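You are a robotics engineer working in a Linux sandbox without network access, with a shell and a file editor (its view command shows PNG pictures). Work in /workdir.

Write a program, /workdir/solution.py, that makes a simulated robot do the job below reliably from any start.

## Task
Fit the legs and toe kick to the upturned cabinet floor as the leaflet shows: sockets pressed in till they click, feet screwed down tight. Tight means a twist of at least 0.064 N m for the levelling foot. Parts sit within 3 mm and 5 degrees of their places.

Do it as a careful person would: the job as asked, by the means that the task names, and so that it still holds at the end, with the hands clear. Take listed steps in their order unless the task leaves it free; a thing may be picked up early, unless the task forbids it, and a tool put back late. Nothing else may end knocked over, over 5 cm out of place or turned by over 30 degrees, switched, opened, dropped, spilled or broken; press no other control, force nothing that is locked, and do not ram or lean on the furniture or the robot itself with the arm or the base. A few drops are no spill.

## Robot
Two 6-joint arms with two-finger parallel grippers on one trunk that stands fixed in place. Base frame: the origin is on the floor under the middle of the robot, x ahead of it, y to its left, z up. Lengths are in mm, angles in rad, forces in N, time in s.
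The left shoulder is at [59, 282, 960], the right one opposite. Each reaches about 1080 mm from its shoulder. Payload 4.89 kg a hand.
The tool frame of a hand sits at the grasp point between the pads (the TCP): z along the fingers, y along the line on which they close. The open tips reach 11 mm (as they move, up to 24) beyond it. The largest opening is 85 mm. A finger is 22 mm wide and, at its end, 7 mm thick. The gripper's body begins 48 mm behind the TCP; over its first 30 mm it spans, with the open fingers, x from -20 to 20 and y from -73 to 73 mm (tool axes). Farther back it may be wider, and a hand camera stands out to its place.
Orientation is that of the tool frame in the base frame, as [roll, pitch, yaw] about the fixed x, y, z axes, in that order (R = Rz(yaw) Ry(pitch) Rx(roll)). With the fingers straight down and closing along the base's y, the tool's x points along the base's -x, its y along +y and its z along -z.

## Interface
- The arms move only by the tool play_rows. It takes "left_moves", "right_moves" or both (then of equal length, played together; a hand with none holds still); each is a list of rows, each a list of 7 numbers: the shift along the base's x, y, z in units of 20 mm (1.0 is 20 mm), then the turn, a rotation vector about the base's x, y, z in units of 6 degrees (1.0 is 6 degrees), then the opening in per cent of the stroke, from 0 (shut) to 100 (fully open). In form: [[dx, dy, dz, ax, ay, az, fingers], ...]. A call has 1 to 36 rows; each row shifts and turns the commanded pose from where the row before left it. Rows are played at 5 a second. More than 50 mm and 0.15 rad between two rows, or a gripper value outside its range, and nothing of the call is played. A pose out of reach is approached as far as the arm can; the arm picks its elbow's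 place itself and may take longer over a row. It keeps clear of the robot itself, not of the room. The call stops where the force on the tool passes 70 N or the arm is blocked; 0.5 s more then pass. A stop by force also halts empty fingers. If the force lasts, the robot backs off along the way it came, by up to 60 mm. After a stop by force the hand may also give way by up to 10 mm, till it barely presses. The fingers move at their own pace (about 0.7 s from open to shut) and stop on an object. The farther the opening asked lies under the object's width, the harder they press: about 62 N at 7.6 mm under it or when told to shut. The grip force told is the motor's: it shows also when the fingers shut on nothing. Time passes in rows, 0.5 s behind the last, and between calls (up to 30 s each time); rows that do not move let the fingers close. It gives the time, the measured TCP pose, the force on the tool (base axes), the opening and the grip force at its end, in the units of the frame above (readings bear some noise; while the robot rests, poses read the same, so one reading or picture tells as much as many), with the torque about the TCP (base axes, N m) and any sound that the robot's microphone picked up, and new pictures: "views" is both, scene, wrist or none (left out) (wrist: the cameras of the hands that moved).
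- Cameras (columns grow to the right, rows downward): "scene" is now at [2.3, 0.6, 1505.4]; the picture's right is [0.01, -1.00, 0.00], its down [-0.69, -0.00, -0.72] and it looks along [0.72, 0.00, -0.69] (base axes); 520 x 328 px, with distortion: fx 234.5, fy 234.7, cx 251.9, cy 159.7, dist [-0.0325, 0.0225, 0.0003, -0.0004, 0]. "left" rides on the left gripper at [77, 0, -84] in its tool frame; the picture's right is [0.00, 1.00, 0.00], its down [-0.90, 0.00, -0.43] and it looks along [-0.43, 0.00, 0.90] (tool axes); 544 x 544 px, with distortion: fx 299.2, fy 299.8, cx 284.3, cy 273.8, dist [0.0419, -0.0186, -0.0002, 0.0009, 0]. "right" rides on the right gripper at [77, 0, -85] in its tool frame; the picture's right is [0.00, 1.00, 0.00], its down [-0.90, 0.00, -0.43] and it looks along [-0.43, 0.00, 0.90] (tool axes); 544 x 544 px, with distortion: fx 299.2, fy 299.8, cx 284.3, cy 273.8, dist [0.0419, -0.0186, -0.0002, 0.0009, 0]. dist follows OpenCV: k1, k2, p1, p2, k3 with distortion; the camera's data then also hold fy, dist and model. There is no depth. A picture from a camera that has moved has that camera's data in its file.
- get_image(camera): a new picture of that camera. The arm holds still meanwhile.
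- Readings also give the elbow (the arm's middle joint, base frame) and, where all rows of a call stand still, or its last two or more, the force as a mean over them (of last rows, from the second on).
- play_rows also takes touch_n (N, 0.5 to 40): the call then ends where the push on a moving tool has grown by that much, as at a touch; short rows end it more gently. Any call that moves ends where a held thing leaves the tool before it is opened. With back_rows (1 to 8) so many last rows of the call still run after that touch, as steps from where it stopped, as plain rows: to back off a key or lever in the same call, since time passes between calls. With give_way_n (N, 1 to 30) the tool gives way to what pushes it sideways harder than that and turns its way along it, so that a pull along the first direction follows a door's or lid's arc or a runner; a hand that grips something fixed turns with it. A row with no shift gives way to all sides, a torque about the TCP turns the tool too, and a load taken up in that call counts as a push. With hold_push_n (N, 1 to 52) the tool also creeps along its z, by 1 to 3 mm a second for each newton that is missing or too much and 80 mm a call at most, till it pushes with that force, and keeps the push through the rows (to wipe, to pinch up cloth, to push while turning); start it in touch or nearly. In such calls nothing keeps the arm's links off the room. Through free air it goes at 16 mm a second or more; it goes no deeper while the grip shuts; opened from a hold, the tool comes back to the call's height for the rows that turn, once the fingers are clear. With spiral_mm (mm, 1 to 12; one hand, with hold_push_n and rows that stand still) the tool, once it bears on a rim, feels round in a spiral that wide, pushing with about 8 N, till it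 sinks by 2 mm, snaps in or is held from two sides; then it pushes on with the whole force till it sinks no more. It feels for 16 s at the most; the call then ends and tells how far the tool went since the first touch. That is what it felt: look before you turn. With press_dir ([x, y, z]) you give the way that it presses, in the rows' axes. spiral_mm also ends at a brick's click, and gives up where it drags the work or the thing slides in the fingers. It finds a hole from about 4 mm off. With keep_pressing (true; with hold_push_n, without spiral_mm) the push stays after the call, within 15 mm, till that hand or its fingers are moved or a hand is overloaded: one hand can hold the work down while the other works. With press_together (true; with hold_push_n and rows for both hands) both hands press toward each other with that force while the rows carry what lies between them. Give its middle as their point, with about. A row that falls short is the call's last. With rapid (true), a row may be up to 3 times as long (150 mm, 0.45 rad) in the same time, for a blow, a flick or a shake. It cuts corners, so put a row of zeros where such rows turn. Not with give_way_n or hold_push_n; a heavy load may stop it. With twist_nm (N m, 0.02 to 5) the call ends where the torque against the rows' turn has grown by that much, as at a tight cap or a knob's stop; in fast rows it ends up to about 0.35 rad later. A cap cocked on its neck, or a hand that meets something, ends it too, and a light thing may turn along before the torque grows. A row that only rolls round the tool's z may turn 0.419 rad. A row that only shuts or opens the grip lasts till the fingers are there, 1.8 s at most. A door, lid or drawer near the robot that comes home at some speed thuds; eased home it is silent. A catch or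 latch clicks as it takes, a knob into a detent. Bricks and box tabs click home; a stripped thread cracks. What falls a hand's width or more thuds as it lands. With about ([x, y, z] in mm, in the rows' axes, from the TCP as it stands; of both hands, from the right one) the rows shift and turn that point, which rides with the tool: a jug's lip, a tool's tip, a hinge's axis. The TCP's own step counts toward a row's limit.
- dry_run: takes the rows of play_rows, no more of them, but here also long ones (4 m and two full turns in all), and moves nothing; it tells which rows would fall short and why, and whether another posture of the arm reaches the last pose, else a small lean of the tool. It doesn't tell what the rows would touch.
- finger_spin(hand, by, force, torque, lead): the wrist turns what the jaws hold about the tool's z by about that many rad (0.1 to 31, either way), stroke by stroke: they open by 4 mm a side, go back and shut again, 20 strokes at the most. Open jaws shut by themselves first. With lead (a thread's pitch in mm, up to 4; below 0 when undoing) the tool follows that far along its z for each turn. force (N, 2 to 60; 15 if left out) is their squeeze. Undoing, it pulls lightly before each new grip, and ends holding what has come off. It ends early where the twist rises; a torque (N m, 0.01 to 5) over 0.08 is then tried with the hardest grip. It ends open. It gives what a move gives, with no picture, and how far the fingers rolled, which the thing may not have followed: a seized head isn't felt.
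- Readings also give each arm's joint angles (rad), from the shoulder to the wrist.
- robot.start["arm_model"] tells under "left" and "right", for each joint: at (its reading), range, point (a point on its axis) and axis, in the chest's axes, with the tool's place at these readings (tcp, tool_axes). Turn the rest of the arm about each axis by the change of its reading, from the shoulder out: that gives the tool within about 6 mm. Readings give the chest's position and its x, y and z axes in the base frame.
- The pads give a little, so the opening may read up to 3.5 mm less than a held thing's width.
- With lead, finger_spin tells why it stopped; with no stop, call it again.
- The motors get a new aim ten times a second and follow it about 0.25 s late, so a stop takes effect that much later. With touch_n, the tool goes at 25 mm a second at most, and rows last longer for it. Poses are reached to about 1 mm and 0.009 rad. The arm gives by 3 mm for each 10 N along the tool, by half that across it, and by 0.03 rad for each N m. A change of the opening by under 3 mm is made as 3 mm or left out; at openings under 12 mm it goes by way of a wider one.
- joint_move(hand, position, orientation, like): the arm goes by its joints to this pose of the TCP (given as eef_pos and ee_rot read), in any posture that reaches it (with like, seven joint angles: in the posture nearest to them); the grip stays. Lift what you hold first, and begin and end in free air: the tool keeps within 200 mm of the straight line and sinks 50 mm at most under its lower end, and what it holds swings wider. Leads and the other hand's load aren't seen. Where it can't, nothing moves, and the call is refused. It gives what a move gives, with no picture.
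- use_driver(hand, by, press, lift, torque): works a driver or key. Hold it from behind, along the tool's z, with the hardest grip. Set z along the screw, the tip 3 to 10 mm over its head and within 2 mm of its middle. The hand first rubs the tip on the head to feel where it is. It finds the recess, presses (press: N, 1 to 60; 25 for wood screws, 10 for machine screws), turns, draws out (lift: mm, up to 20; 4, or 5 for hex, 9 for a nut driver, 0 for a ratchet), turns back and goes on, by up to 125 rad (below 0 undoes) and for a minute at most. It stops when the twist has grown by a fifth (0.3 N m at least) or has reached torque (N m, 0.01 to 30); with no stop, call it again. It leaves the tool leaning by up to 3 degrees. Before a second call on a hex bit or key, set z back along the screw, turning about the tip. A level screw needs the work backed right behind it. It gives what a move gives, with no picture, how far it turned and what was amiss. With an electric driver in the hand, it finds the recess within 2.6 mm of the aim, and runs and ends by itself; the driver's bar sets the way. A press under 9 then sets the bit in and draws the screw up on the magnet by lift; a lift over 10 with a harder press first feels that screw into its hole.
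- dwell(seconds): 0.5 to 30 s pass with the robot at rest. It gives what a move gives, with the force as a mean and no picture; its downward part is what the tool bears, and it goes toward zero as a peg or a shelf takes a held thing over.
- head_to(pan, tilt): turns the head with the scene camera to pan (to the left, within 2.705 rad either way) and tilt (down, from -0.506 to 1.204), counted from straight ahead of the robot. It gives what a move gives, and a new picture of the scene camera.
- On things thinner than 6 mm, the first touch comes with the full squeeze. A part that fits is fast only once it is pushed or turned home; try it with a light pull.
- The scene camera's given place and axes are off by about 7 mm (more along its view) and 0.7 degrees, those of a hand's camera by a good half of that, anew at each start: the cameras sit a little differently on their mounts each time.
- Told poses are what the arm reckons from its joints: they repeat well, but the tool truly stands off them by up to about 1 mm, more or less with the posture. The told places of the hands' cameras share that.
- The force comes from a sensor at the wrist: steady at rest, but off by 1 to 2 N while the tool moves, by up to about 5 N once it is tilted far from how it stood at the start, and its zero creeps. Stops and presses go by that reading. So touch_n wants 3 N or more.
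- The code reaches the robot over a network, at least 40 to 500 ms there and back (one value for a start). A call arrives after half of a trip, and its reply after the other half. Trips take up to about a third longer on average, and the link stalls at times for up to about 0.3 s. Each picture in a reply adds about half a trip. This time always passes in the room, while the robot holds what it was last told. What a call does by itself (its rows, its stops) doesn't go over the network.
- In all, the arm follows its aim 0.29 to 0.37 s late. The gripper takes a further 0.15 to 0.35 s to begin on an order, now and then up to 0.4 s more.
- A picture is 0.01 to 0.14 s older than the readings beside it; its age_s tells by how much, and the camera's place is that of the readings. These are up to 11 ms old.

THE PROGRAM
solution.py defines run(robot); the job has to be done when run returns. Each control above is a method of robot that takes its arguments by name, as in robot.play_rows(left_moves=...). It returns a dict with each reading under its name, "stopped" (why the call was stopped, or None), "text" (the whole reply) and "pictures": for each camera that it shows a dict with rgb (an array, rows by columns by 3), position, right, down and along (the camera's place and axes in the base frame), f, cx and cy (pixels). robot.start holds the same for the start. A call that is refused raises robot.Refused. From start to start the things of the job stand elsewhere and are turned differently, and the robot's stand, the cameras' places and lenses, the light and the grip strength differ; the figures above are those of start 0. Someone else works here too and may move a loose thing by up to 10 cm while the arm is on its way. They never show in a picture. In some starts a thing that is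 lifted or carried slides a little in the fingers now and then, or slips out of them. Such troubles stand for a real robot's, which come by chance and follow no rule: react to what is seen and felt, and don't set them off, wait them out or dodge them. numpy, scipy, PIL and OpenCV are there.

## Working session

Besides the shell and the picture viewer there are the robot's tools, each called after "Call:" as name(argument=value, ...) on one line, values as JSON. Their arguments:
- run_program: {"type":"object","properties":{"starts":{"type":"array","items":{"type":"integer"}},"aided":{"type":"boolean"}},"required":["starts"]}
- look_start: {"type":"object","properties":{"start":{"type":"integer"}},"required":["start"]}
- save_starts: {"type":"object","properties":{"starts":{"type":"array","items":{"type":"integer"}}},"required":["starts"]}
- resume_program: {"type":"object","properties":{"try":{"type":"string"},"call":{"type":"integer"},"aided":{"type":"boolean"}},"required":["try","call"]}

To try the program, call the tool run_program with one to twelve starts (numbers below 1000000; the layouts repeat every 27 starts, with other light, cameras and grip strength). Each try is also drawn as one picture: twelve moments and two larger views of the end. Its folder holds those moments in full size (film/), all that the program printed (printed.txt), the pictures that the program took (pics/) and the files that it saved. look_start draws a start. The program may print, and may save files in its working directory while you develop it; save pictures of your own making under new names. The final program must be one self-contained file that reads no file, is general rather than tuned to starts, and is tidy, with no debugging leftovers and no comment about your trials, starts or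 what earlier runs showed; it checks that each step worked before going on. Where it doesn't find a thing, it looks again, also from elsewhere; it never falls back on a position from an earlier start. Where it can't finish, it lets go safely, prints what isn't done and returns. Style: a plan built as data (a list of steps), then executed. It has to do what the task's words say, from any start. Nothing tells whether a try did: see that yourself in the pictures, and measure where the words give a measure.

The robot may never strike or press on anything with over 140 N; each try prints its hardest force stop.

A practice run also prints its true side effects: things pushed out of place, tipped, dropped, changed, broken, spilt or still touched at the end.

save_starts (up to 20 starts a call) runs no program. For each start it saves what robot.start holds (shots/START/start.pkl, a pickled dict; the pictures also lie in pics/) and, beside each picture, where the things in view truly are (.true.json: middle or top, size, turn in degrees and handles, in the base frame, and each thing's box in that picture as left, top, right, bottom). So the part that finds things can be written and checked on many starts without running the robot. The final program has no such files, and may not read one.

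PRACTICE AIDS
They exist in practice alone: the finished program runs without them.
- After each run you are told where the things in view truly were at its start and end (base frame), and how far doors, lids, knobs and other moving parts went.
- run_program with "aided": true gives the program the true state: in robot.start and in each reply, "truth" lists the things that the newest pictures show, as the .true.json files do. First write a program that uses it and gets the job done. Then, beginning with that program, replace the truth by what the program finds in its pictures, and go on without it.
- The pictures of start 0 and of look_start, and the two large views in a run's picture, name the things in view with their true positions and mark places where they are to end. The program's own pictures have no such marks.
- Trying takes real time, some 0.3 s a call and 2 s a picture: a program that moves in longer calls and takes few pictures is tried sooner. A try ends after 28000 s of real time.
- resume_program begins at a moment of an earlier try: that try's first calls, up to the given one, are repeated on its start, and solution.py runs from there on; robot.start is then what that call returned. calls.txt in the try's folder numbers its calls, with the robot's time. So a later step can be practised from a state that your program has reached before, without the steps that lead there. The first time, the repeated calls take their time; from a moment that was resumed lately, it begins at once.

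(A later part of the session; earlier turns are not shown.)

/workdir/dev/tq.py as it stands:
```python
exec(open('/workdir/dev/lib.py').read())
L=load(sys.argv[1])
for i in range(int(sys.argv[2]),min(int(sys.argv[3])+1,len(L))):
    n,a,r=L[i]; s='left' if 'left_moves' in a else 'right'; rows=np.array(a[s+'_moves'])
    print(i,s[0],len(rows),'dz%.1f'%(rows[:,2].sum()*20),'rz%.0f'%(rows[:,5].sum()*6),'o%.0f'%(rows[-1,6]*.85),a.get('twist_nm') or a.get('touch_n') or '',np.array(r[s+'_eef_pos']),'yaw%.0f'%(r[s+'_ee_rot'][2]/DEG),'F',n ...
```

```bash
cd /workdir && sed -n 271,520p src/50_job.py
```

```text
        return tools[np.argmin(costs + 0.3 * length(turn_between(arm.pose, tools)))]

    def line_up(self, arm, targets, seat, support=None):
        """Measures the held part and its place in one picture and brings it over it; gives the tool pose that puts it in."""
        bench, above = self.bench, shift(seat.entry * Z - seat.ahead * self.bench.panel.pose[:3, 0])
        tool = self.aim(arm, targets, seat.entry)
        rim = np.array([*arm.load(tool).pose[:2, 3], PANEL_TOP + seat.rim])
        if arm.held.kind is BOARD:      # kept low, it is still between the fingers if it slides down to the mat
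            self.travel(arm, shift(20 * Z) @ self.aim(arm, LANE[None], 20), look=True)
        else:
            self.travel(arm, vantage(arm, above @ tool, rim + 9 * Z, bench), look=True)
        if not self.gauge(arm):
            if seat is not REST:
                raise Setback(f'the {arm.held.kind.name} does not sit in the fingers as it should')
            above = shift(35 * Z)
        self.follow_panel(arm)
        tool = self.aim(arm, targets, seat.entry)
        if support:
            seen = fitted(support, [arm.view], [1, 1, 0.2, 0.4 * DEG, 0.4 * DEG, DEG], [*bench.things(), arm.load()], (3, 2, 1.5))
            tool = shift((carried(seen @ inverse(support.pose), rim[None])[0] - rim) * [1, 1, 0]) @ tool
        self.travel(arm, above @ tool)
        return tool

    def lower(self, arm, tool, beyond=5.0):
        """Lowers the held part toward a tool pose until it bears; tells how far short of that pose it stays."""
        arm.unloaded, arm.heard = arm.force, ''
        start = shift((arm.pose[2, 3] - tool[2, 3]) * Z) @ tool
        arm.play(arm.line(start, shift(-beyond * Z) @ tool, step=3), touch_n=4)
        self.check_grip(arm)
        return arm.pose[2, 3] - tool[2, 3]

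    def meet_tongues(self, arm, tool):
        """Brings the back of the toe kick against the tongues, and eases off."""
        stops = shift(np.outer([2.0, 0.5], self.bench.panel.pose[:3, 0]) + SEATS[BOARD].entry * Z) @ tool
        arm.play(arm.through(stops, step=1.5), rest=1)

    def let_go(self, arm, local, slack):
        """Opens the hand, leaves, and checks that the part stays at a pose in the panel's frame."""
        part, arm.held = arm.load(), None
        self.bench.loose.append(part)
        self.open_and_leave(arm, part.kind, arm.width)
        if part.kind is BOARD:
            self.look_from(arm, part.middle + WHOLE_VIEW)
        self.follow_panel(arm)
        part.pose = self.bench.panel.pose @ local
        self.behold(arm, part, slack)

    def put_down(self, arm, rests):
        """Leaves the held part on the panel, in one of some poses."""
        kind = arm.held.kind
        self.check_grip(arm)
        if not len(rests):
            raise Setback(f'there is no room to put the {kind.name} down')
        targets = np.concatenate([twins(kind, rest, 18 if kind in ROUND_GRIPPED else None) for rest in rests])
        tool = self.line_up(arm, targets, REST)
        self.lower(arm, tool, beyond=8)
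        arm.relax()
        self.let_go(arm, self.bench.local(arm.load(tool).pose), RESTING)

    def insert(self, arm, kind, tool, searching):
        """Feels the held part into its seat, if asked to also in a spiral; tells whether it is home."""
        def home():
            return 'snap' in arm.heard if kind is SOCKET else arm.load().pose[2, 3] - PANEL_TOP < seat.height + seat.entered

        seat = SEATS[kind]
        if kind is BOARD:
            self.meet_tongues(arm, tool)
        self.lower(arm, tool)
        for push in seat.pushes:
            if not home():
                arm.play(rest=10, hold_push_n=push, press_dir=[0, 0, -1])
        arm.relax()
        if not home():      # it may only have slid in the fingers
            arm.play(look=True)
            self.gauge(arm)
        if searching and not home():
            arm.play(rest=10, hold_push_n=max(seat.pushes), press_dir=[0, 0, -1], spiral_mm=3)
            arm.relax()
        self.check_grip(arm)
        return home()

    def put_in(self, arm, kind, place):
        seat, bench = SEATS[kind], self.bench
        for searching in (False, True, True):
            tool = self.line_up(arm, twins(kind, seat_of(kind, place)), seat, bench.fitted.get((seat.support, place)))
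            target = bench.local(arm.load(tool).pose)
            if self.insert(arm, kind, tool, searching) or not self.comes_free(arm):
                return self.let_go(arm, target, SEATED)
            arm.play(arm.through([shift((seat.entry + 15) * Z) @ tool], step=6))
            self.check_grip(arm)
        raise Setback(f'the {kind.name} does not go in')

    def nudge(self, arm, part, move):
        """Grips a fitted part, moves it a little within its play and lets go."""
        grips, widths, costs = grips_of(part.kind)
        tools = np.array([part.pose, move @ part.pose])[:, None] @ grips
        costs = costs + stance(arm, tools, widths, self.bench.things(part), 0).sum(0)
        if not np.isfinite(costs.min()):
            raise Setback(f'there is no room to set the {part.kind.name} right')
        self.grip(arm, part, tools[0, costs.argmin()], widths[costs.argmin()])
        arm.play(arm.line(arm.pose, move @ arm.pose, step=1, turn_step=0.03), rest=1)
        part.pose = move @ part.pose
        self.open_and_leave(arm, part.kind, widths[costs.argmin()])

    def accept(self, kind, place):
        """Books a part that is seen to sit in its seat; tells whether there is one."""
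        bench, seat = self.bench, seat_of(kind, place)
        for part in bench.loose:
            error = inverse(seat) @ bench.local(part.pose)
            spin = wrapped(yaw_of(error), 2 * math.pi / (kind.symmetry or 360))
            if (part.kind is kind and length(error[:2, 3]) < 3.5 and abs(error[2, 3] + 2) < 5
                    and angle_between(axis_of(error), Z) < 5 * DEG and abs(spin) < (4 if kind in (SOCKET, BOARD) else 31) * DEG):
                bench.loose.remove(part)
                part.pose = bench.panel.pose @ seat @ turn(Z, spin * (kind is CLIP))
                bench.fitted[kind, place] = part
                return True
        return False

    # ------------------------------------------------------------ steps

    def fit(self, kind, place):
        """Brings a part to its seat, by way of rests on the panel where one grip will not do."""
        for _ in range(5):
            if self.accept(kind, place):
                return
            parts = self.spare_parts(kind)
            transfer = plan_transfer(self.arms, self.bench, parts, seat_of(kind, place))
            if not np.isfinite(transfer.cost):
                raise Setback(f'no {kind.name} can be reached', parts[0].middle)
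            self.pick_up(transfer)
            if transfer.rest is None:
                self.put_in(transfer.arm, kind, place)
            else:
                self.put_down(transfer.arm, transfer.rest[None])
        raise Setback(f'the {kind.name} does not stay in its place')

    def tighten(self, place):
        """Screws a foot down in strokes about its own axis, and at the thread's end in small steps until the wrist feels the twist."""
        bench, foot, width = self.bench, self.bench.fitted[FOOT, place], HOLDS[FOOT][0].width
        strokes = plan_strokes(self.arms, foot, bench.things(foot))
        arm, angle, left = strokes.arm, strokes.entry, self.unscrewed[place]

        def tool_at(angles):
            return shift(place_of(foot.pose)) @ turn(Z, angles) @ strokes.grip

        def open_and_swing(to, *then):
            way = tool_at(np.linspace(angle, to, math.ceil(abs(to - angle) / strokes.step) + 1))
            arm.play([arm.pose, *way], [width + PLAY + 3] * (len(way) + 2) + list(then), rest=1 + len(then))

        def screw(by, pace, rest):
            start, parts = arm.pose, np.linspace(0, by, math.ceil(by / pace) + 1)[1:]
            turns = shift(-1.15 * LEAD * parts[:, None] * Z) @ turn(Z, -parts, place_of(start @ inverse(strokes.grip)))
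            arm.play(turns @ start, rest=rest, twist_nm=2 * TIGHT)
            return by / 2 + wrapped(-yaw_of(arm.pose @ inverse(start)) - by / 2)

        self.grip(arm, foot, tool_at(angle), width)
        gripped_at, untwisted, stiff, tight = angle, arm.torque[2], False, False
        for _ in range(50):
            feeling = stiff or left < 0.2
            if angle - strokes.last < 0.06 or (feeling and gripped_at - angle > 0.6):   # the torque's zero drifts as the hand turns
                open_and_swing(strokes.first, width - SQUEEZE)
                angle, gripped_at, untwisted = strokes.first, strokes.first, arm.torque[2]
            if not arm.gripping():
                break
            by, pace = (np.clip(-left / 4, 0.05, 0.3), 0.07) if feeling else (left - 0.15, strokes.step)
            turned = screw(min(by, angle - strokes.last), pace, rest=3 * feeling)
            angle, foot.pose = angle - turned, shift(-turned * LEAD * Z) @ foot.pose
            left = self.unscrewed[place] = left - turned
            halted = 'torque grew' in arm.stopped
            stiff, tight = stiff or halted, feeling and (halted or arm.torque[2] - untwisted > (TIGHT if left < 0 else 2 * TIGHT))
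            if tight or left < -2 * math.pi:
                break
        open_and_swing(strokes.entry)
        arm.play(arm.through([backed(arm.pose)], step=25), look=True)
        foot.pose = bench.panel.pose @ shift(-LEAD * (THREAD - max(left, 0)) * Z) @ seat_of(FOOT, place)
        self.follow_panel(arm)
        self.behold(arm, foot)
        if not tight or left > 1:
            raise Setback('the foot is not down tight')

    def straighten(self, place):
        """Turns a clip on its leg until its tongue faces the front."""
        bench, clip = self.bench, self.bench.fitted[CLIP, place]
        arm = self.nearer_arm(clip.middle)
        for allowed in (2.5, 2.5, 3, 4):
            tongue = carried(clip.pose, np.array([[-40, 0, 25]]))[0]
            self.travel(arm, vantage(arm, arm.pointing_down(tongue + 60 * Z), tongue, bench, clip), OPEN, look=True)
            self.follow_panel(arm)
            self.behold(arm, clip, [0.5, 0.5, 0.5, 0.3 * DEG, 0.3 * DEG, 15 * DEG])
            error = yaw_of(bench.local(clip.pose))
            if abs(error) < allowed * DEG:
                return
            self.nudge(arm, clip, turn(Z, -error, place_of(clip.pose)))
        raise Setback('the clip does not face the front')

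    def centre(self, place):
        """Slides the toe kick on its tongues until its ends are flush with the panel's sides."""
        bench, board = self.bench, self.bench.fitted[BOARD, place]
        for allowed in (1.0, 1.0, 1.5, 2.0):
            self.look_from(self.left, board.middle + WHOLE_VIEW)
            self.follow_panel(self.left)
            self.behold(self.left, board, [3, 5, 0.5, 0.5 * DEG, 0.5 * DEG, 3 * DEG])
            error = bench.local(board.pose)[1, 3]
            if abs(error) < allowed:
                return
            self.nudge(self.left, board, shift(-error * bench.panel.pose[:3, 1]))
        raise Setback('the toe kick is not flush with the panel')


@dataclass(frozen=True)
class Step:
    name: str
    action: object
    arguments: tuple = ()


FAR_FROM_LEFT_FIRST = ('rear right', 'rear left', 'front right', 'front left')
FAR_FROM_RIGHT_FIRST = ('rear left', 'rear right', 'front left', 'front right')
FRONT = ('front right', 'front left')
PLAN = [
    Step('find the panel with the right camera', Job.find_panel, ('right',)),
    Step('look over the right side', Job.look_over_side, ('right',)),
    Step('find the panel with the left camera', Job.find_panel, ('left',)),
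    Step('look over the left side', Job.look_over_side, ('left',)),
    Step('list the parts', Job.list_parts),
    *(Step(f'press in the {place} socket', Job.fit, (SOCKET, place)) for place in FAR_FROM_LEFT_FIRST),
    *(Step(f'put in the {place} leg', Job.fit, (LEG, place)) for place in FAR_FROM_RIGHT_FIRST),
    *(Step(f'slide on the {place} clip', Job.fit, (CLIP, place)) for place in FRONT),
    *(Step(f'set on the {place} foot', Job.fit, (FOOT, place)) for place in FAR_FROM_RIGHT_FIRST),
    *(Step(f'screw down the {place} foot', Job.tighten, (place,)) for place in sorted(STATIONS, key=lambda place: 'left' in place)),
    *(Step(f'straighten the {place} clip', Job.straighten, (place,)) for place in FRONT),
    Step('slide the toe kick down on the tongues', Job.fit, (BOARD, 'front')),
    Step('centre the toe kick', Job.centre, ('front',)),
]


def run(robot):
    job = Job(robot)
    undone = list(itertools.dropwhile(job.carry_out, PLAN))
    job.withdraw()
    for step in undone:
        print(f'Not done: {step.name}.')
```

```bash
cd /workdir && cat src/25_search.py src/30_arm.py
```

```text
# ---------------------------------------------------------------- finding things

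FREE = np.repeat([6.0, 12 * DEG], 3)
STANDING = np.array([6, 6, 0.3, 0.05 * DEG, 0.05 * DEG, 5 * DEG])
CELL = 3.0
SURE = 0.52     # the share of its edges that a thing has to show to be recognised
THERE = 0.42    # to count as still being there
HELD = 0.3      # and to be measured between the fingers


def wood_level(views, panel):
    return np.median(np.concatenate([view.warmth[view.silhouette([panel]) & ~view.silhouette([view.gripper], 4)]
                                     for view in views]))


def grey_votes(views, points, known):
    """In how many views each point looks grey with no known thing to account for it; 0 if any shows wood."""
    index, votes = np.arange(len(points)), np.zeros(len(points), int)
    for view in views:
        blind = view.silhouette([view.gripper, *known], 3)
        grey = ndimage.binary_fill_holes(view.grey & ~blind)
        verdict = view.lookup(np.where(blind, 0, 2 * grey.astype(int) - 1), points[index], 0)
        votes[index] = (votes[index] + verdict) * (verdict >= 0)
        index = index[verdict >= 0]
    return votes


def grey_lumps(views, low, high, known):
    """Clusters of such points in a region, the surest first."""
    ticks = [np.arange(a, b, CELL) for a, b in zip(low, high)]
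    points = np.stack(np.meshgrid(*ticks, indexing='ij'), -1).reshape(-1, 3)
    votes = grey_votes(views, points, known)
    solid = ndimage.binary_opening(votes.reshape([len(tick) for tick in ticks]) >= 2, np.ones((2, 2, 1)))
    labels = ndimage.label(solid, np.ones((3, 3, 3)))[0].ravel()
    sizes = np.bincount(labels, (labels > 0) * votes)
    return [points[labels == label] for label in np.argsort(-sizes) if sizes[label] > 300]


@lru_cache(maxsize=None)
def attitudes(kind):
    """Orientations that cover all the ways a part can lie."""
    rank = np.arange(200)
    height, around = 1 - 2 * rank / rank[-1], rank * math.pi * (3 - math.sqrt(5))
    tilts = turn(np.c_[np.cos(around), np.sin(around), 0 * rank], np.arccos(height))
    spins = np.arange(0, 360 / kind.symmetry, 15) if kind.symmetry in (1, 2) else np.zeros(1)
    return (tilts[:, None] @ turn(Z, spins * DEG)).reshape(-1, 4, 4)


def outline_matches(kind, lump, views, count):
    """The poses, with their errors, in which a part best fills the outlines of a lump."""
    ring = circle(1, 0, count=14)
    normals = [carried(swing(Z, unit(lump.mean(0) - view.eye)), ring) for view in views]
    bounds = np.concatenate([(lump[view.lookup(view.grey, lump)] @ some.T).max(0, initial=-1e4) for view, some in zip(views, normals)])
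    normals = np.vstack(normals)
    poses = attitudes(kind).copy()
    corners = np.unique(kind.corners.round(2), axis=0).astype(np.float32)
    extents = (np.r_[normals, [-Z]] @ poses[:, :3, :3]).astype(np.float32).reshape(-1, 3)
    extents = np.concatenate([(part @ corners.T).max(1) for part in np.array_split(extents, 20)]).reshape(len(poses), -1)
    wanted = bounds - extents[:, :-1]
    poses[:, :3, 3] = wanted @ np.linalg.pinv(normals).T
    lowest = poses[:, 2, 3] - extents[:, -1]
    errors = abs(wanted - place_of(poses) @ normals.T).mean(1) + 0.2 * np.maximum(TABLE_TOP - lowest, 0)
    errors += 0.6 * np.minimum(angle_between(axis_of(poses), Z) / (40 * DEG), 1)
    order = np.argsort(errors)
    matches = []
    for index in np.r_[order[poses[order, 2, 2] > 0.999][:1], order[:150]]:
        if len(matches) < count and not any(alike(kind, poses[index], pose, 20 * DEG) for _, pose in matches):
            matches.append((errors[index], poses[index]))
    return matches


def twins(kind, pose, count=None):
    """The poses in which a thing looks the same, or so many spins of it."""
    count = count or kind.symmetry or 12
    return pose @ turn(Z, np.arange(count) * 2 * math.pi / count)


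def alike(kind, a, b, within):
    return length(turn_between(twins(kind, a), b)).min() < within


def best_views(views, point, others, count=3):
    """A few views that show a point's surroundings well, and from different sides."""
    merits = {view: merit for view in views if (merit := view.sight(point, others))}
    chosen = []
    while merits and len(chosen) < count:
        chosen.append(max(merits, key=merits.get))
        del merits[chosen[-1]]
        for view in merits:
            merits[view] *= min(1.0, 0.2 + angle_between(view.eye - point, chosen[-1].eye - point) / (40 * DEG))
    return chosen


def settled(kind, pose, views, others, slack=FREE, axes=np.eye(3), rough=(9, 6, 4), fine=(4, 3, 2, 1.5)):
    """A roughly placed thing fitted to the pictures: first by its outline against the wood, then by all its edges."""
    thing = Thing(kind, pose)
    thing.pose = fitted(thing, views, slack, others, rough, axes, rough=True)
    thing.pose = fitted(thing, views, slack, others, fine, axes)
    thing.merit = agreement(thing, views, others)[0]
    return thing


def likeliest(things):
    """The best of some fits; where the pictures leave it open, a part stands on its base."""
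    return max(things, key=lambda thing: thing.merit + 0.06 * (thing.pose[2, 2] > 0.99))


def polished(thing, views, others):
    """A part fitted anew, also from the poses that are easily mistaken for its own."""
    kind, pose = thing.kind, thing.pose
    upright = shift(thing.middle) @ swing(axis_of(pose), Z) @ shift(-thing.middle) @ pose
    best = likeliest(settled(kind, guess, views, others) for guess in (pose, pose @ turn(X, math.pi, kind.middle), upright))
    spins = {SOCKET: (90,), LEG: (20, 40), CLIP: (-30, 30)}.get(kind, ())
    return likeliest([best, *(settled(kind, best.pose @ turn(Z, spin * DEG), views, others) for spin in spins)])


def identify(lump, kinds, views, others):
    """The part that explains a lump best, if the views show it at all."""
    views = best_views(views, lump.mean(0), others, 4)
    if len(views) < 2:
        return None
    matches = [(error, kind, pose) for kind in kinds for error, pose in outline_matches(kind, lump, views, 6)]
    matches.sort(key=lambda match: match[0])
    return polished(likeliest(settled(kind, pose, views, others) for _, kind, pose in matches[:12]), views, others)


def gauged(load, view, others):
    """A held part fitted to a picture. It can slide and turn between the pads, but is believed to only on good evidence."""
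    closing, grasp = view.gripper.pose[:3, 1], place_of(view.gripper.pose)
    across = unit(np.cross(closing, axis_of(load.pose)))
    axes = np.c_[across, closing, np.cross(across, closing)]
    spin = 0.4 if load.kind is BOARD else 8

    def best_of(poses, slide, tilt):
        slack = [slide / 2, 1, slide, 0.5 * DEG, tilt * DEG, spin * DEG]
        return max((settled(load.kind, pose, [view], others, slack, axes, (), (6, 4, 3, 2, 1.5)) for pose in poses),
                   key=lambda thing: thing.merit)

    def moved(slides, tilts):
        return [shift(axes @ [x, 0, z]) @ turn(closing, tilt * DEG, grasp) @ load.pose for x, z in slides for tilt in tilts]

    def spins(pose):
        return pose @ turn(Z, np.arange(-30, 30, 10) * DEG) if load.kind is LEG else [pose]

    slides = [(0, z) for z in (0, -3, -6, -10, 3)] + [(x, 0) for x in (-3, 3, -7, 7) if load.kind is not BOARD]
    fits = [best_of([load.pose], 1, 0.4), best_of(moved(slides, [0]), 3, 0.4)]
    if fits[-1].merit < 0.7:
        fits.append(best_of(moved(slides[:3], (-25, -16, -8, -3, 3, 8, 16, 25)), 3, 4))
    fits = [best_of(spins(fit.pose), 0.5, 0.3) for fit in fits]
    return fits[np.argmax([fit.merit - 0.04 * rank for rank, fit in enumerate(fits)])]


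def spot_board(views, low, high, others):
    """The toe kick, standing on its long edge: its top shows as a long grey strip."""
    def pattern(cells):
        return 1.5 * (abs(cells) < (8, 150)).all(-1) - 0.5 * (abs(cells) < (20, 165)).all(-1)

    guesses = []
    for level in (MAT_TOP, PANEL_TOP):
        grid = level_grid(low, high, level + 101)
        seen = np.minimum(grey_votes(views, grid.reshape(-1, 3), others), 2).reshape(grid.shape[:2])
        foot = shift(-101 * Z) @ best_match(seen, grid, pattern, np.arange(0, 180, 2) * DEG)
        guesses += [fitted(Thing(BOARD, foot @ turn(Z, facing)), views, STANDING, others, (10, 8, 5, 3)) for facing in (0, math.pi)]
    return likeliest(settled(BOARD, guess, views, others, rough=()) for guess in guesses)


def spot_leaflet(views, panel):
    """The leaflet on its slanting stand behind the panel: its lower edge shows as a long grey bar."""
    def pattern(cells):
        return 2.0 * (abs(cells - (12, 0)) < (12, 210)).all(-1) - (abs(cells - (4, 0)) < (20, 250)).all(-1)

    grid = level_grid(place_of(panel) + (140, -400, 0), place_of(panel) + (300, 400, 0), TABLE_TOP + 5)
    greys, known = np.array([view.plan(view.grey.astype(np.float32), grid) for view in views]).swapaxes(0, 1)
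    edge = best_match(((2 * greys - 1) * known).sum(0) / (known.sum(0) + 1), grid, pattern, [yaw_of(panel)])
    leaflet = Thing(LEAFLET, edge @ turn(Y, 30 * DEG))
    return Thing(LEAFLET, fitted(leaflet, views, [3, 8, 0.5, 0.1 * DEG, 0.3 * DEG, 0.3 * DEG], (), (10, 8, 5, 3)))


# ---------------------------------------------------------------- arms

SHOULDER = np.array([60.0, 420.0, 960.0])
UPPER_ARM, FOREARM, WRIST_OFFSET, WRIST_LINK, HAND_LENGTH = 425.0, 392.0, 133.3, 100.0, 242.0
ROLL_LIMIT = 170 * DEG
DOWN = np.diag([-1.0, 1.0, -1.0])
OPEN = 85.0
BRISK, GENTLE = 46.0, 15.0           # how far a row moves an empty hand, and one that carries a part
TURN_STEP, ROLL_STEP = 0.14, 0.4     # the most that a row turns the tool, and rolls it about its own axis


@dataclass
class Posture:
    """How an arm stands to hold its tool at a pose."""
    spare: np.ndarray       # reach left over
    roll: np.ndarray        # angle of the last joint
    bend: np.ndarray        # how far the tool points out of the arm's plane
    joints: np.ndarray      # points along the wrist and the forearm's end

    def possible(self, spare=12.0, roll=ROLL_LIMIT):
        return (self.spare > spare) & (self.spare < 480) & (abs(self.roll) < roll) & (self.bend < 62 * DEG)


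class Arm:
    def __init__(self, robot, name):
        self.robot, self.name = robot, name
        self.side = 1 if name == 'left' else -1
        self.base = SHOULDER * [1, self.side, 1]
        self.opening = OPEN
        self.mount = np.eye(4)      # how the camera truly sits, against its told place
        self.wood = 0.0             # the warmth of wood in its pictures
        self.view = None            # its newest picture
        self.held = None            # the part in the hand, in the tool's frame
        self.heard = ''             # the sounds since this was last cleared
        self.unloaded = np.zeros(3)     # what the force read when the hand last touched nothing
        self.empty = np.zeros(3)        # and when it last held nothing either
        self.read(robot.start)

    def read(self, reply):
        axes = Rotation.from_euler('xyz', reply[self.name + '_ee_rot']).as_matrix()
        self.pose = frame(axes, reply[self.name + '_eef_pos'])
        self.force = np.array(reply[self.name + '_force'], float)
        self.torque = np.array(reply[self.name + '_torque'], float)
        self.width = reply[self.name + '_grip_width']
        self.stopped = reply['stopped'] or ''
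        self.heard += reply.get('heard') or ''
        if self.name in (reply.get('pictures') or {}):
            self.view = View(reply['pictures'][self.name], self)

    def load(self, tool=None):
        """The part in the hand as it stands in the room."""
        return Thing(self.held.kind, (self.pose if tool is None else tool) @ self.held.pose)

    def gripping(self):
        return self.width > self.opening + 3

    def posture(self, pose):
        along = axis_of(pose)
        wrist = place_of(pose) - HAND_LENGTH * along
        out = wrist - self.base
        aside = np.arcsin(np.minimum(WRIST_OFFSET / length(out[..., :2]), 1))
        heading = np.arctan2(out[..., 1], out[..., 0]) + self.side * aside
        across = np.stack([-np.sin(heading), np.cos(heading), np.zeros_like(heading)], -1)
        link = unit(np.cross(along, across))
        bent = wrist - WRIST_LINK * link
        forearm_end = bent + self.side * WRIST_OFFSET * across
        return Posture(
            spare=UPPER_ARM + FOREARM - length(forearm_end - self.base),
            roll=np.arctan2((link * pose[..., :3, 1]).sum(-1), -(link * pose[..., :3, 0]).sum(-1)),
            bend=abs(math.pi / 2 - angle_between(along, across)),
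            joints=np.stack([wrist, (wrist + bent) / 2, bent, (bent + forearm_end) / 2, forearm_end], -2))

    def between(self, a, b, parts):
        """Poses these parts of the way from a to b, with the last joint turning within its range."""
        tilt = turn_between(np.eye(4), swing(axis_of(a), axis_of(b)))
        poses = frame((turn(tilt, parts) @ a)[:, :3, :3], place_of(a) + np.outer(parts, place_of(b - a)))
        rolls = np.interp(parts, [0, 1], [self.posture(a).roll, self.posture(b).roll])
        return poses @ turn(Z, rolls - self.posture(poses).roll)

    def line(self, a, b, step=BRISK, turn_step=TURN_STEP):
        """One pose a row from a to b, starting and ending at half speed."""
        probe = self.between(a, b, np.linspace(0, 1, 9))
        turning = 8 * length(turn_between(probe[:-1], probe[1:])).max()
        steps = np.ones(math.ceil(max(length(place_of(b - a)) / step, turning / turn_step)) + 1)
        steps[[0, -1]] = 0.5
        return self.between(a, b, np.cumsum(steps) / steps.sum())

    def through(self, poses, step=BRISK):
        stops = [self.pose, *poses]
        return np.concatenate([self.line(a, b, step) for a, b in zip(stops, stops[1:])])

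    def play(self, path=(), opening=None, rest=0, look=False, **options):
        """Plays a path and then some rows at rest, with one opening or one a row; tells whether it ran to its end."""
        poses = np.array([self.pose, *path])
        poses = np.concatenate([poses, poses[-1:].repeat(rest + 3 * look, 0)])
        openings = np.broadcast_to(np.clip(self.opening if opening is None else opening, 0, OPEN), len(poses) - 1)
        self.opening = openings[-1]
        rows = np.c_[np.diff(place_of(poses), axis=0) / 20, turn_between(poses[:-1], poses[1:]) / (6 * DEG), 100 * openings / OPEN]
        for first in range(0, len(rows), 36):
            views = {'views': 'wrist'} if look and first + 36 >= len(rows) else {}
            self.read(self.robot.play_rows(**{self.name + '_moves': rows[first:first + 36].tolist()}, **options, **views))
            if self.stopped:
                break
        return not self.stopped

    def relax(self):
        """Rises out of a downward push until the force on the tool is again about what it was in free air."""
        for _ in range(5):
            push = self.force[2] - self.unloaded[2]
            if push < 4:
                break
            self.play([shift(0.44 * push * Z) @ self.pose], rest=1)

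    def at(self, pose, within=4.0):
        return length(place_of(pose - self.pose)) < within and length(turn_between(pose, self.pose)) < 3 * DEG

    def pointing_down(self, point, yaw=0.0, spare=25.0):
        """Pose with the fingers down at a point, leaning outward only as far as the reach demands."""
        outward = unit((point - self.base) * [1, 1, 0])
        leans = turn(np.cross(outward, Z), np.arange(0, 50, 3) * DEG)
        poses = frame((leans @ turn(Z, yaw))[:, :3, :3] @ DOWN, point)
        return poses[np.argmax(np.r_[self.posture(poses).spare[:-1] > spare, True])]

    def parking(self):
        return frame(DOWN, [440, self.side * 600, 1010])
```

```bash
cd /workdir && ls runs | tail -30; cat dev/tr.sh; dev/tr.sh 022_start0 135 160 220; echo; cat runs/022_start0/printed.txt | tail -30
```

```text
017_start92
017_start95
017_start98
018_start90
019_start90
020_start90
021_start110
021_start112
021_start113
021_start118
021_start120
021_start121
021_start123
021_start124
021_start129
021_start131
021_start132
021_start134
022_start0
022_start1
022_start10
022_start11
022_start2
022_start3
022_start4
022_start5
022_start6
022_start7
022_start8
022_start9
#!/bin/bash
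# tr.sh RUN a b : trace lines of calls a..b
awk -v a=$2 -v b=$3 '/^\[/{n=substr($1,2)+0} n>=a&&n<=b' /workdir/runs/$1/trace.txt | sed "s/, 'press_dir': \[0, 0, -1\]//" | cut -c1-${4:-170} | head -60
[135 417]   gauge [ 0.2  0.6 -0.1] [-0.2  0.1 -4.6] merit 0.74
[135 417]   track [0.2 0.3 0. ] [ 0. -0. -0.] merit 0.84 n 57
[136 421]   lined up lean 10 part (-20.0 104.8 10.5 y0.0 t0.0)
[137 424]   lower short 0.6 F [0.1 0.2 2.2] stopped in row 12 (r 
[137 424]   insert True [0.5 0.  0.6] [0.2 0.3 0.1]
[139 427]   track [-0.2  0.3  0.1] [-0.  -0.   0.1] merit 0.89 n 102
[139 427]   behold leg [ 0.3 -0.1  0.7] [-0.  -0.  -0.5] merit 0.84 local (-19.8 104.7 11.2 y-0.5 t0.0)
[139 427]   accepted
[139 427] == put in the front right leg
[139 427]   pick right leg (991.3 -328.9 750.8 y8.6 t0.3) lean 10 w 32.0 cost 1.4 
[140 434]   behold leg [ 0.8 -0.5  0. ] [ 0.  -0.3 -1. ] merit 0.81 local (169.3 -310.2 -17.0 y7.6 t0.0)
[145 445]   lifted w 32.0
[145 445]   INDUCED DROP leg [ 974. -314.  861.]
[147 450]     play 28 {} z 863.4 F [-0.8  0.2  0.4] Tz 0.01 w 22.8 stopped in row 3 (right hand): the held thing left the tool; 
[148 451]   !! line_up Setback a leg slipped out of the fingers 
[148 451]   RECOVER a leg slipped out of the fingers
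[148 451]   look_around [ 956. -293.  845.]
[152 461]   track [-0.  -0.4  0.5] [-0.1 -0.  -0.2] merit 0.84 n 189
[152 461]   loose foot (986.8 -418.0 750.2 y-0.4 t0.1) 0.81; foot (806.0 -272.6 750.3 y-0.3 t0.4) 0.76; leg (970.6 -368.8 778.3 y68.2 t90.0) 0.79; unexpl []
[152 461]   RECOVER no leg can be reached
[152 461]   look_around [ 969. -326.  778.]
[156 479]   track [-0.1  0.4 -0.2] [ 0.  -0.   0.1] merit 0.83 n 133
[156 479]   loose foot (986.8 -418.0 750.2 y-0.4 t0.1) 0.81; foot (806.0 -272.6 750.3 y-0.3 t0.4) 0.76; leg (970.6 -368.8 778.3 y68.2 t90.0) 0.79; unexpl []
[156 479]   RECOVER no leg can be reached
[156 479]   !! carry_out _Abort  Traceback (most recent call last):
  File "solution.py", line 1754, in new
    out = old(*a, **k)
  File "solution.py", line 1209, in carry_out
    self.recover(setback)
    ~~~~~~~~~~~~^^^^^^^^^
  File "solution.py", line 1752, in new
    note = before(*a, **k) if before else None
           ~~~~~~^^^^^^^^^
  File "solution.py", line 1785, in _recovering
    raise _Abort
<run_path>._Abort


aborted
```

```bash
cd /workdir && dev/tr.sh 022_start3 160 196 220; cat dev/x_drop.py; cat dev/lib.py | head -120
```

```text
[164 553]   lifted w 41.6
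[166 565]   gauge [-0.8  2.5  0.8] [-0.2  0.2 -1.4] merit 0.74
[166 565]   track [-1.2 -0.9  0.4] [ 0. -0.  0.] merit 0.83 n 75
[167 568]   lined up lean 30 part (-90.0 7.1 0.0 y90.0 t0.0)
[168 570]   lower short 1.0 F [-0.2  0.5  0.6] stopped in row 7 (le 
[170 574]   track [1.  0.7 0. ] [-0. -0. -0.] merit 0.70 n 136
[170 574]   behold clip [ 0.1 -2.   0.1] [0.  0.  0.4] merit 0.69 local (-89.9 5.1 0.1 y90.4 t0.0)
[170 574]   pick left clip (735.9 -16.0 768.2 y90.4 t0.0) lean 0 w 42.0 cost 2.5 
[171 580]   behold clip [0.9 0.  0. ] [0.  0.  0.7] merit 0.70 local (-89.0 5.1 0.1 y91.1 t0.0)
[174 585]   !! pick_up Setback the fingers met something on their way to a clip 
[174 585]   RECOVER the fingers met something on their way to a clip
[174 585]   look_around [737. -23. 785.]
[179 602]   track [-1.8  0.2 -0.4] [0.  0.  0.1] merit 0.81 n 701
[179 602]   loose clip (736.8 -16.0 768.3 y91.1 t0.0) 1.00; unexpl []
[179 602]   pick left clip (736.8 -16.0 768.3 y91.1 t0.0) lean 0 w 42.0 cost 2.4 
[181 613]   behold clip [-0.2 -0.4 -0. ] [ 0. -0.  1.] merit 0.72 local (-87.4 4.7 0.5 y91.9 t0.0)
[184 619]   !! pick_up Setback the fingers met something on their way to a clip 
[184 619]   RECOVER the fingers met something on their way to a clip
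[184 619]   look_around [737. -23. 785.]
[189 636]   track [-0.4 -0.   0.5] [ 0. -0. -0.] merit 0.88 n 700
[189 636]   loose clip (736.6 -16.4 768.2 y92.0 t0.0) 1.00; unexpl []
[189 636]   pick left clip (736.6 -16.4 768.2 y92.0 t0.0) lean 0 w 42.0 cost 2.5 
[191 647]   behold clip [ 0.1 -0.2 -0. ] [-0.  -0.  -0.8] merit 0.69 local (-86.9 4.5 0.0 y91.1 t0.0)
[194 653]   !! pick_up Setback the fingers met something on their way to a clip 
[194 653]   RECOVER the fingers met something on their way to a clip
[194 653]   look_around [737. -24. 785.]


_play1, _pick1, _DROP = Arm.play, Job.pick_up, {}
PLAN[:] = [step for step in PLAN if step.action not in (Job.tighten, Job.straighten, Job.centre) and BOARD not in step.arguments]


def _picking(job, transfer):
    rng = _DROP.setdefault('rng', np.random.default_rng(int(abs(job.bench.panel.pose[0, 3]) * 1000) + SEED))
    _DROP['z'] = None
    _pick1(job, transfer)
    kind = transfer.part.kind
    if rng.random() < CHANCE[kind.name] and _DROP.get(kind, 0) < 2:
        _DROP[kind] = _DROP.get(kind, 0) + 1
        _DROP['z'], _DROP['late'] = transfer.tool[2, 3] + 32, rng.integers(0, 5)


def _dropping(arm, path=(), opening=None, rest=0, look=False, **options):
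    if _DROP.get('z') and arm.held and len(path) > 4 and not options:
        high = np.flatnonzero(np.array(path)[:, 2, 3] > _DROP['z'])
        first = min((high[0] if len(high) else 2) + _DROP['late'], len(path) - 3)
        _DROP['z'], shut = None, arm.opening
        _log('  INDUCED DROP', arm.held.kind.name, np.round(place_of(path[first])))
        _play1(arm, path[:first + 3], [shut] * first + [arm.width + 10] * 3)
        return _play1(arm, opening=shut, rest=3)
    return _play1(arm, path, opening, rest, look, **options)


Arm.play, Job.pick_up = _dropping, _picking
import pickle,sys,glob,time,os
for _f in sorted(glob.glob('/workdir/src/*.py')):
    exec(compile(open(_f).read(),_f,'exec'))
np.set_printoptions(suppress=True,precision=2,linewidth=200)
class FakeArm:
    def __init__(s,pose,width,mount=None): s.pose,s.width,s.mount=pose,width,np.eye(4) if mount is None else mount
def oldview(pic,mount=None):
    return View(pic,FakeArm(frame(pic['R'],pic['p']),pic.get('w') or 85,mount))
def canvas(v,k=1,gam=0.75):
    im=(255*(v.picture['rgb'][...,::-1]/255.)**gam).astype(np.uint8)
    return cv2.resize(im,None,fx=k,fy=k,interpolation=cv2.INTER_CUBIC)
def dots(im,uv,k=1,col=(0,255,0),r=6):
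    for p in (uv+0.5)*k-0.5: cv2.circle(im,(int(p[0]*8),int(p[1]*8)),r,col,-1,cv2.LINE_AA,3)
def draw(v,things,k=1,hand=False,others=None,text=None):
    im=canvas(v,k)
    for t in things: dots(im,v.pixels(v.shown(t,things if others is None else others)[0]),k)
    if hand:
        m=cv2.resize(v.silhouette([v.gripper]).astype(np.uint8),None,fx=k,fy=k,interpolation=cv2.INTER_NEAREST)
        cv2.drawContours(im,cv2.findContours(m,cv2.RETR_LIST,cv2.CHAIN_APPROX_NONE)[0],-1,(0,0,255),1)
    im=np.ascontiguousarray(im[::-1,::-1])
    if text: cv2.putText(im,text,(4,16),0,0.55,(0,255,255),2)
    return im
def crop(v,t,others=(),size=240,text=None,show=True,extra=()):
    uv=v.pixels(carried(t.pose,t.kind.corners)); c=(uv.min(0)+uv.max(0))/2; h=np.ptp(uv,axis=0).max()/2+12; k=size/(2*h)
    A=np.array([[-k,0,size/2+k*c[0]],[0,-k,size/2+k*c[1]]])
    im=cv2.warpAffine(canvas(v,1,0.65),A,(size,size),flags=cv2.INTER_CUBIC)
    if show: dots(im,v.pixels(v.shown(t,others)[0])@A[:,:2].T+A[:,2],r=7)
    for e in extra: dots(im,v.pixels(v.shown(e,others)[0])@A[:,:2].T+A[:,2],r=6,col=(0,0,255))
    if text: cv2.putText(im,text,(3,14),0,0.42,(0,255,255),1)
    return im
def sheet(ims,cols,name='/workdir/v.png'):
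    ims=list(ims)
    while len(ims)%cols: ims.append(np.zeros_like(ims[0]))
    cv2.imwrite(name,np.vstack([np.hstack(ims[i:i+cols]) for i in range(0,len(ims),cols)]))
def desc(T): return '(%.1f %.1f %.1f | yaw %.1f tilt %.1f)'%(*T[:3,3],yaw_of(T)/DEG,angle_between(T[:3,2],Z)/DEG)
def mdesc(m): return str(m[:3,3].round(2))+str((turn_between(np.eye(4),m)/DEG).round(2))
def load(run):
    d=run if os.path.isdir(run) else glob.glob(f'/workdir/runs/{run}')[0]
    out=[]
    with open(d+'/log.pkl','rb') as f:
        while True:
            try: n,a,r=pickle.load(f)
            except EOFError: break
            for p in r['pictures'].values(): p['rgb']=cv2.imdecode(p['rgb'],1)
            out.append((n,a,r))
    return out
def mkview(r,side,mount=None):
    R=Rotation.from_euler('xyz',r[side+'_ee_rot']).as_matrix()
    return View(r['pictures'][side],FakeArm(frame(R,r[side+'_eef_pos']),r[side+'_grip_width'],mount))
KN={'leg socket':SOCKET,'cabinet leg':LEG,'toe kick clip':CLIP,'levelling foot':FOOT,'toe kick board':BOARD,'cabinet floor panel':PANEL}
CEN={SOCKET:[0,0,10],LEG:[0,0,42.5],CLIP:[-7,0,17],FOOT:[0,0,18],BOARD:[4,0,51.5],PANEL:[0,0,-9]}
def truth_pose(t):
    k=KN[t['name']]; return shift(t['centre'])@turn(Z,(t['yaw']+90)*DEG)@shift(-np.array(CEN[k],float))
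def survey_data(run):
    f=f'/tmp/sd_{run}.pkl'
    L=load(run); D={}; T={}
    for n,a,r in L:
        for t in r.get('truth') or []:
            if t['name'] in KN: T[(t['name'],tuple(t['centre']))]=t
    C=pickle.load(open(f,'rb')) if os.path.exists(f) else {}
    for side in ('left','right'):
        R=[r for n,a,r in L[1:] if side in r['pictures']]
        if side not in C:
            V=[mkview(r,side) for r in R[:4]]; C[side]=calibrated(V,spot_panel(V[:1]))
        D[side]=[mkview(r,side,C[side][0]) for r in R],C[side][1],C[side][0]
        V=D[side][0]; w=wood_level(V[:4],Thing(PANEL,C[side][1]))
        for v in V: v.arm.wood=w
    pickle.dump(C,open(f,'wb'))
    return D,list(T.values())
STARTS=(1,2,4,5,6,8,11,12,13,14,17,20)
def calib_of(run):
    """mount, wood and panel per arm from a run of the real program (first attempt)"""
    L=load(run); out={}
    for side in ('right','left'):
        R=[r for n,a,r in L[1:] if side in r['pictures']][:4]
        V=[mkview(r,side) for r in R]; m,p=calibrated(V,spot_panel(V[:1])); out[side]=(m,wood_level(V,Thing(PANEL,p)),p)
    def view(i):
        r=L[i][2]; side=[s for s in ('left','right') if s in r['pictures']][0]
        v=mkview(r,side,out[side][0]); v.arm.wood=out[side][1]; return v
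    return L,out,view
KK={k.name:k for k in (SOCKET,LEG,CLIP,FOOT,BOARD,LEAFLET,TABLE,PANEL)}
def cases(run,what=None,kind=None,L=None):
    L=L or load(run); out=[]
    with open(f'/workdir/runs/{run}/cases.pkl','rb') as f:
        while True:
            try: c=pickle.load(f)
            except EOFError: break
            if what and c['what']!=what or kind and c['kind']!=kind: continue
            c['thing']=Thing(KK[c['kind']],c['pose']); c['others']=[Thing(KK[n],p) for n,p in c['others']]; c['run']=run
            r=L[c['n']][2]; c['reply']=r
            if c['side'] in r['pictures']: c['view']=mkview(r,c['side'],c['mount']); c['view'].arm.wood=c['wood']
            out.append(c)
    return out
```

```bash
cd /workdir && cat dev/pp.py; python dev/pp.py 022_start3 171 175 176 177 178 181; python dev/tq.py 022_start3 171 175; python dev/tq.py 022_start3 181 184
```

```text
exec(open('/workdir/dev/lib.py').read())
L=load(sys.argv[1]); ims=[]
for i in map(int,sys.argv[2:]):
    r=L[i][2]
    for s in ('left','right'):
        if s in r['pictures']: ims.append(cv2.resize(draw(mkview(r,s),[],text=str(i)),(400,400),interpolation=cv2.INTER_AREA))
sheet(ims,min(4,len(ims)))
171 l 20 dz6.8 rz113 o54  [736.  -15.5 863. ] yaw-120 F [-0.9 -0.4 -0.1] T [ 0.05 -0.12 -0.01] w 54.1 
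172 l 3 dz-19.8 rz1 o54  [736.2 -16.7 843.4] yaw-119 F [-0.7 -0.2  0.1] T [ 0.01 -0.11  0.  ] w 54.1 
173 l 13 dz-50.2 rz-0 o54 5 [737.6 -15.9 821.6] yaw-119 F [-0.7 -0.2  1.1] T [ 0.04 -0.15  0.01] w 54.4 row 8 
174 l 3 dz70.0 rz0 o54  [737.2 -15.7 891.5] yaw-119 F [-0.3 -0.6 -0.3] T [ 0.09 -0.04  0.01] w 54.1 
175 l 18 dz118.5 rz-61 o54  [ 439.   600.2 1009.7] yaw180 F [-0.4 -0.1  0. ] T [ 0.01 -0.07  0.01] w 54.1 
181 l 20 dz-146.5 rz61 o54  [737.4 -15.8 863. ] yaw-119 F [-0.5  0.3  0.4] T [-0.04 -0.08  0.01] w 54.1 
182 l 3 dz-19.8 rz1 o54  [736.3 -15.5 843.1] yaw-118 F [-0.4 -0.3  0. ] T [ 0.03 -0.06  0.  ] w 54.1 
183 l 13 dz-49.9 rz-0 o54 5 [737.  -17.9 821.6] yaw-118 F [-0.9 -0.3  1.5] T [ 0.   -0.11  0.01] w 54.1 row 8 
184 l 3 dz70.0 rz0 o54  [736.  -17.  891.5] yaw-118 F [-0.3  0.  -0.4] T [ 0.02 -0.05 -0.01] w 54.1 
```

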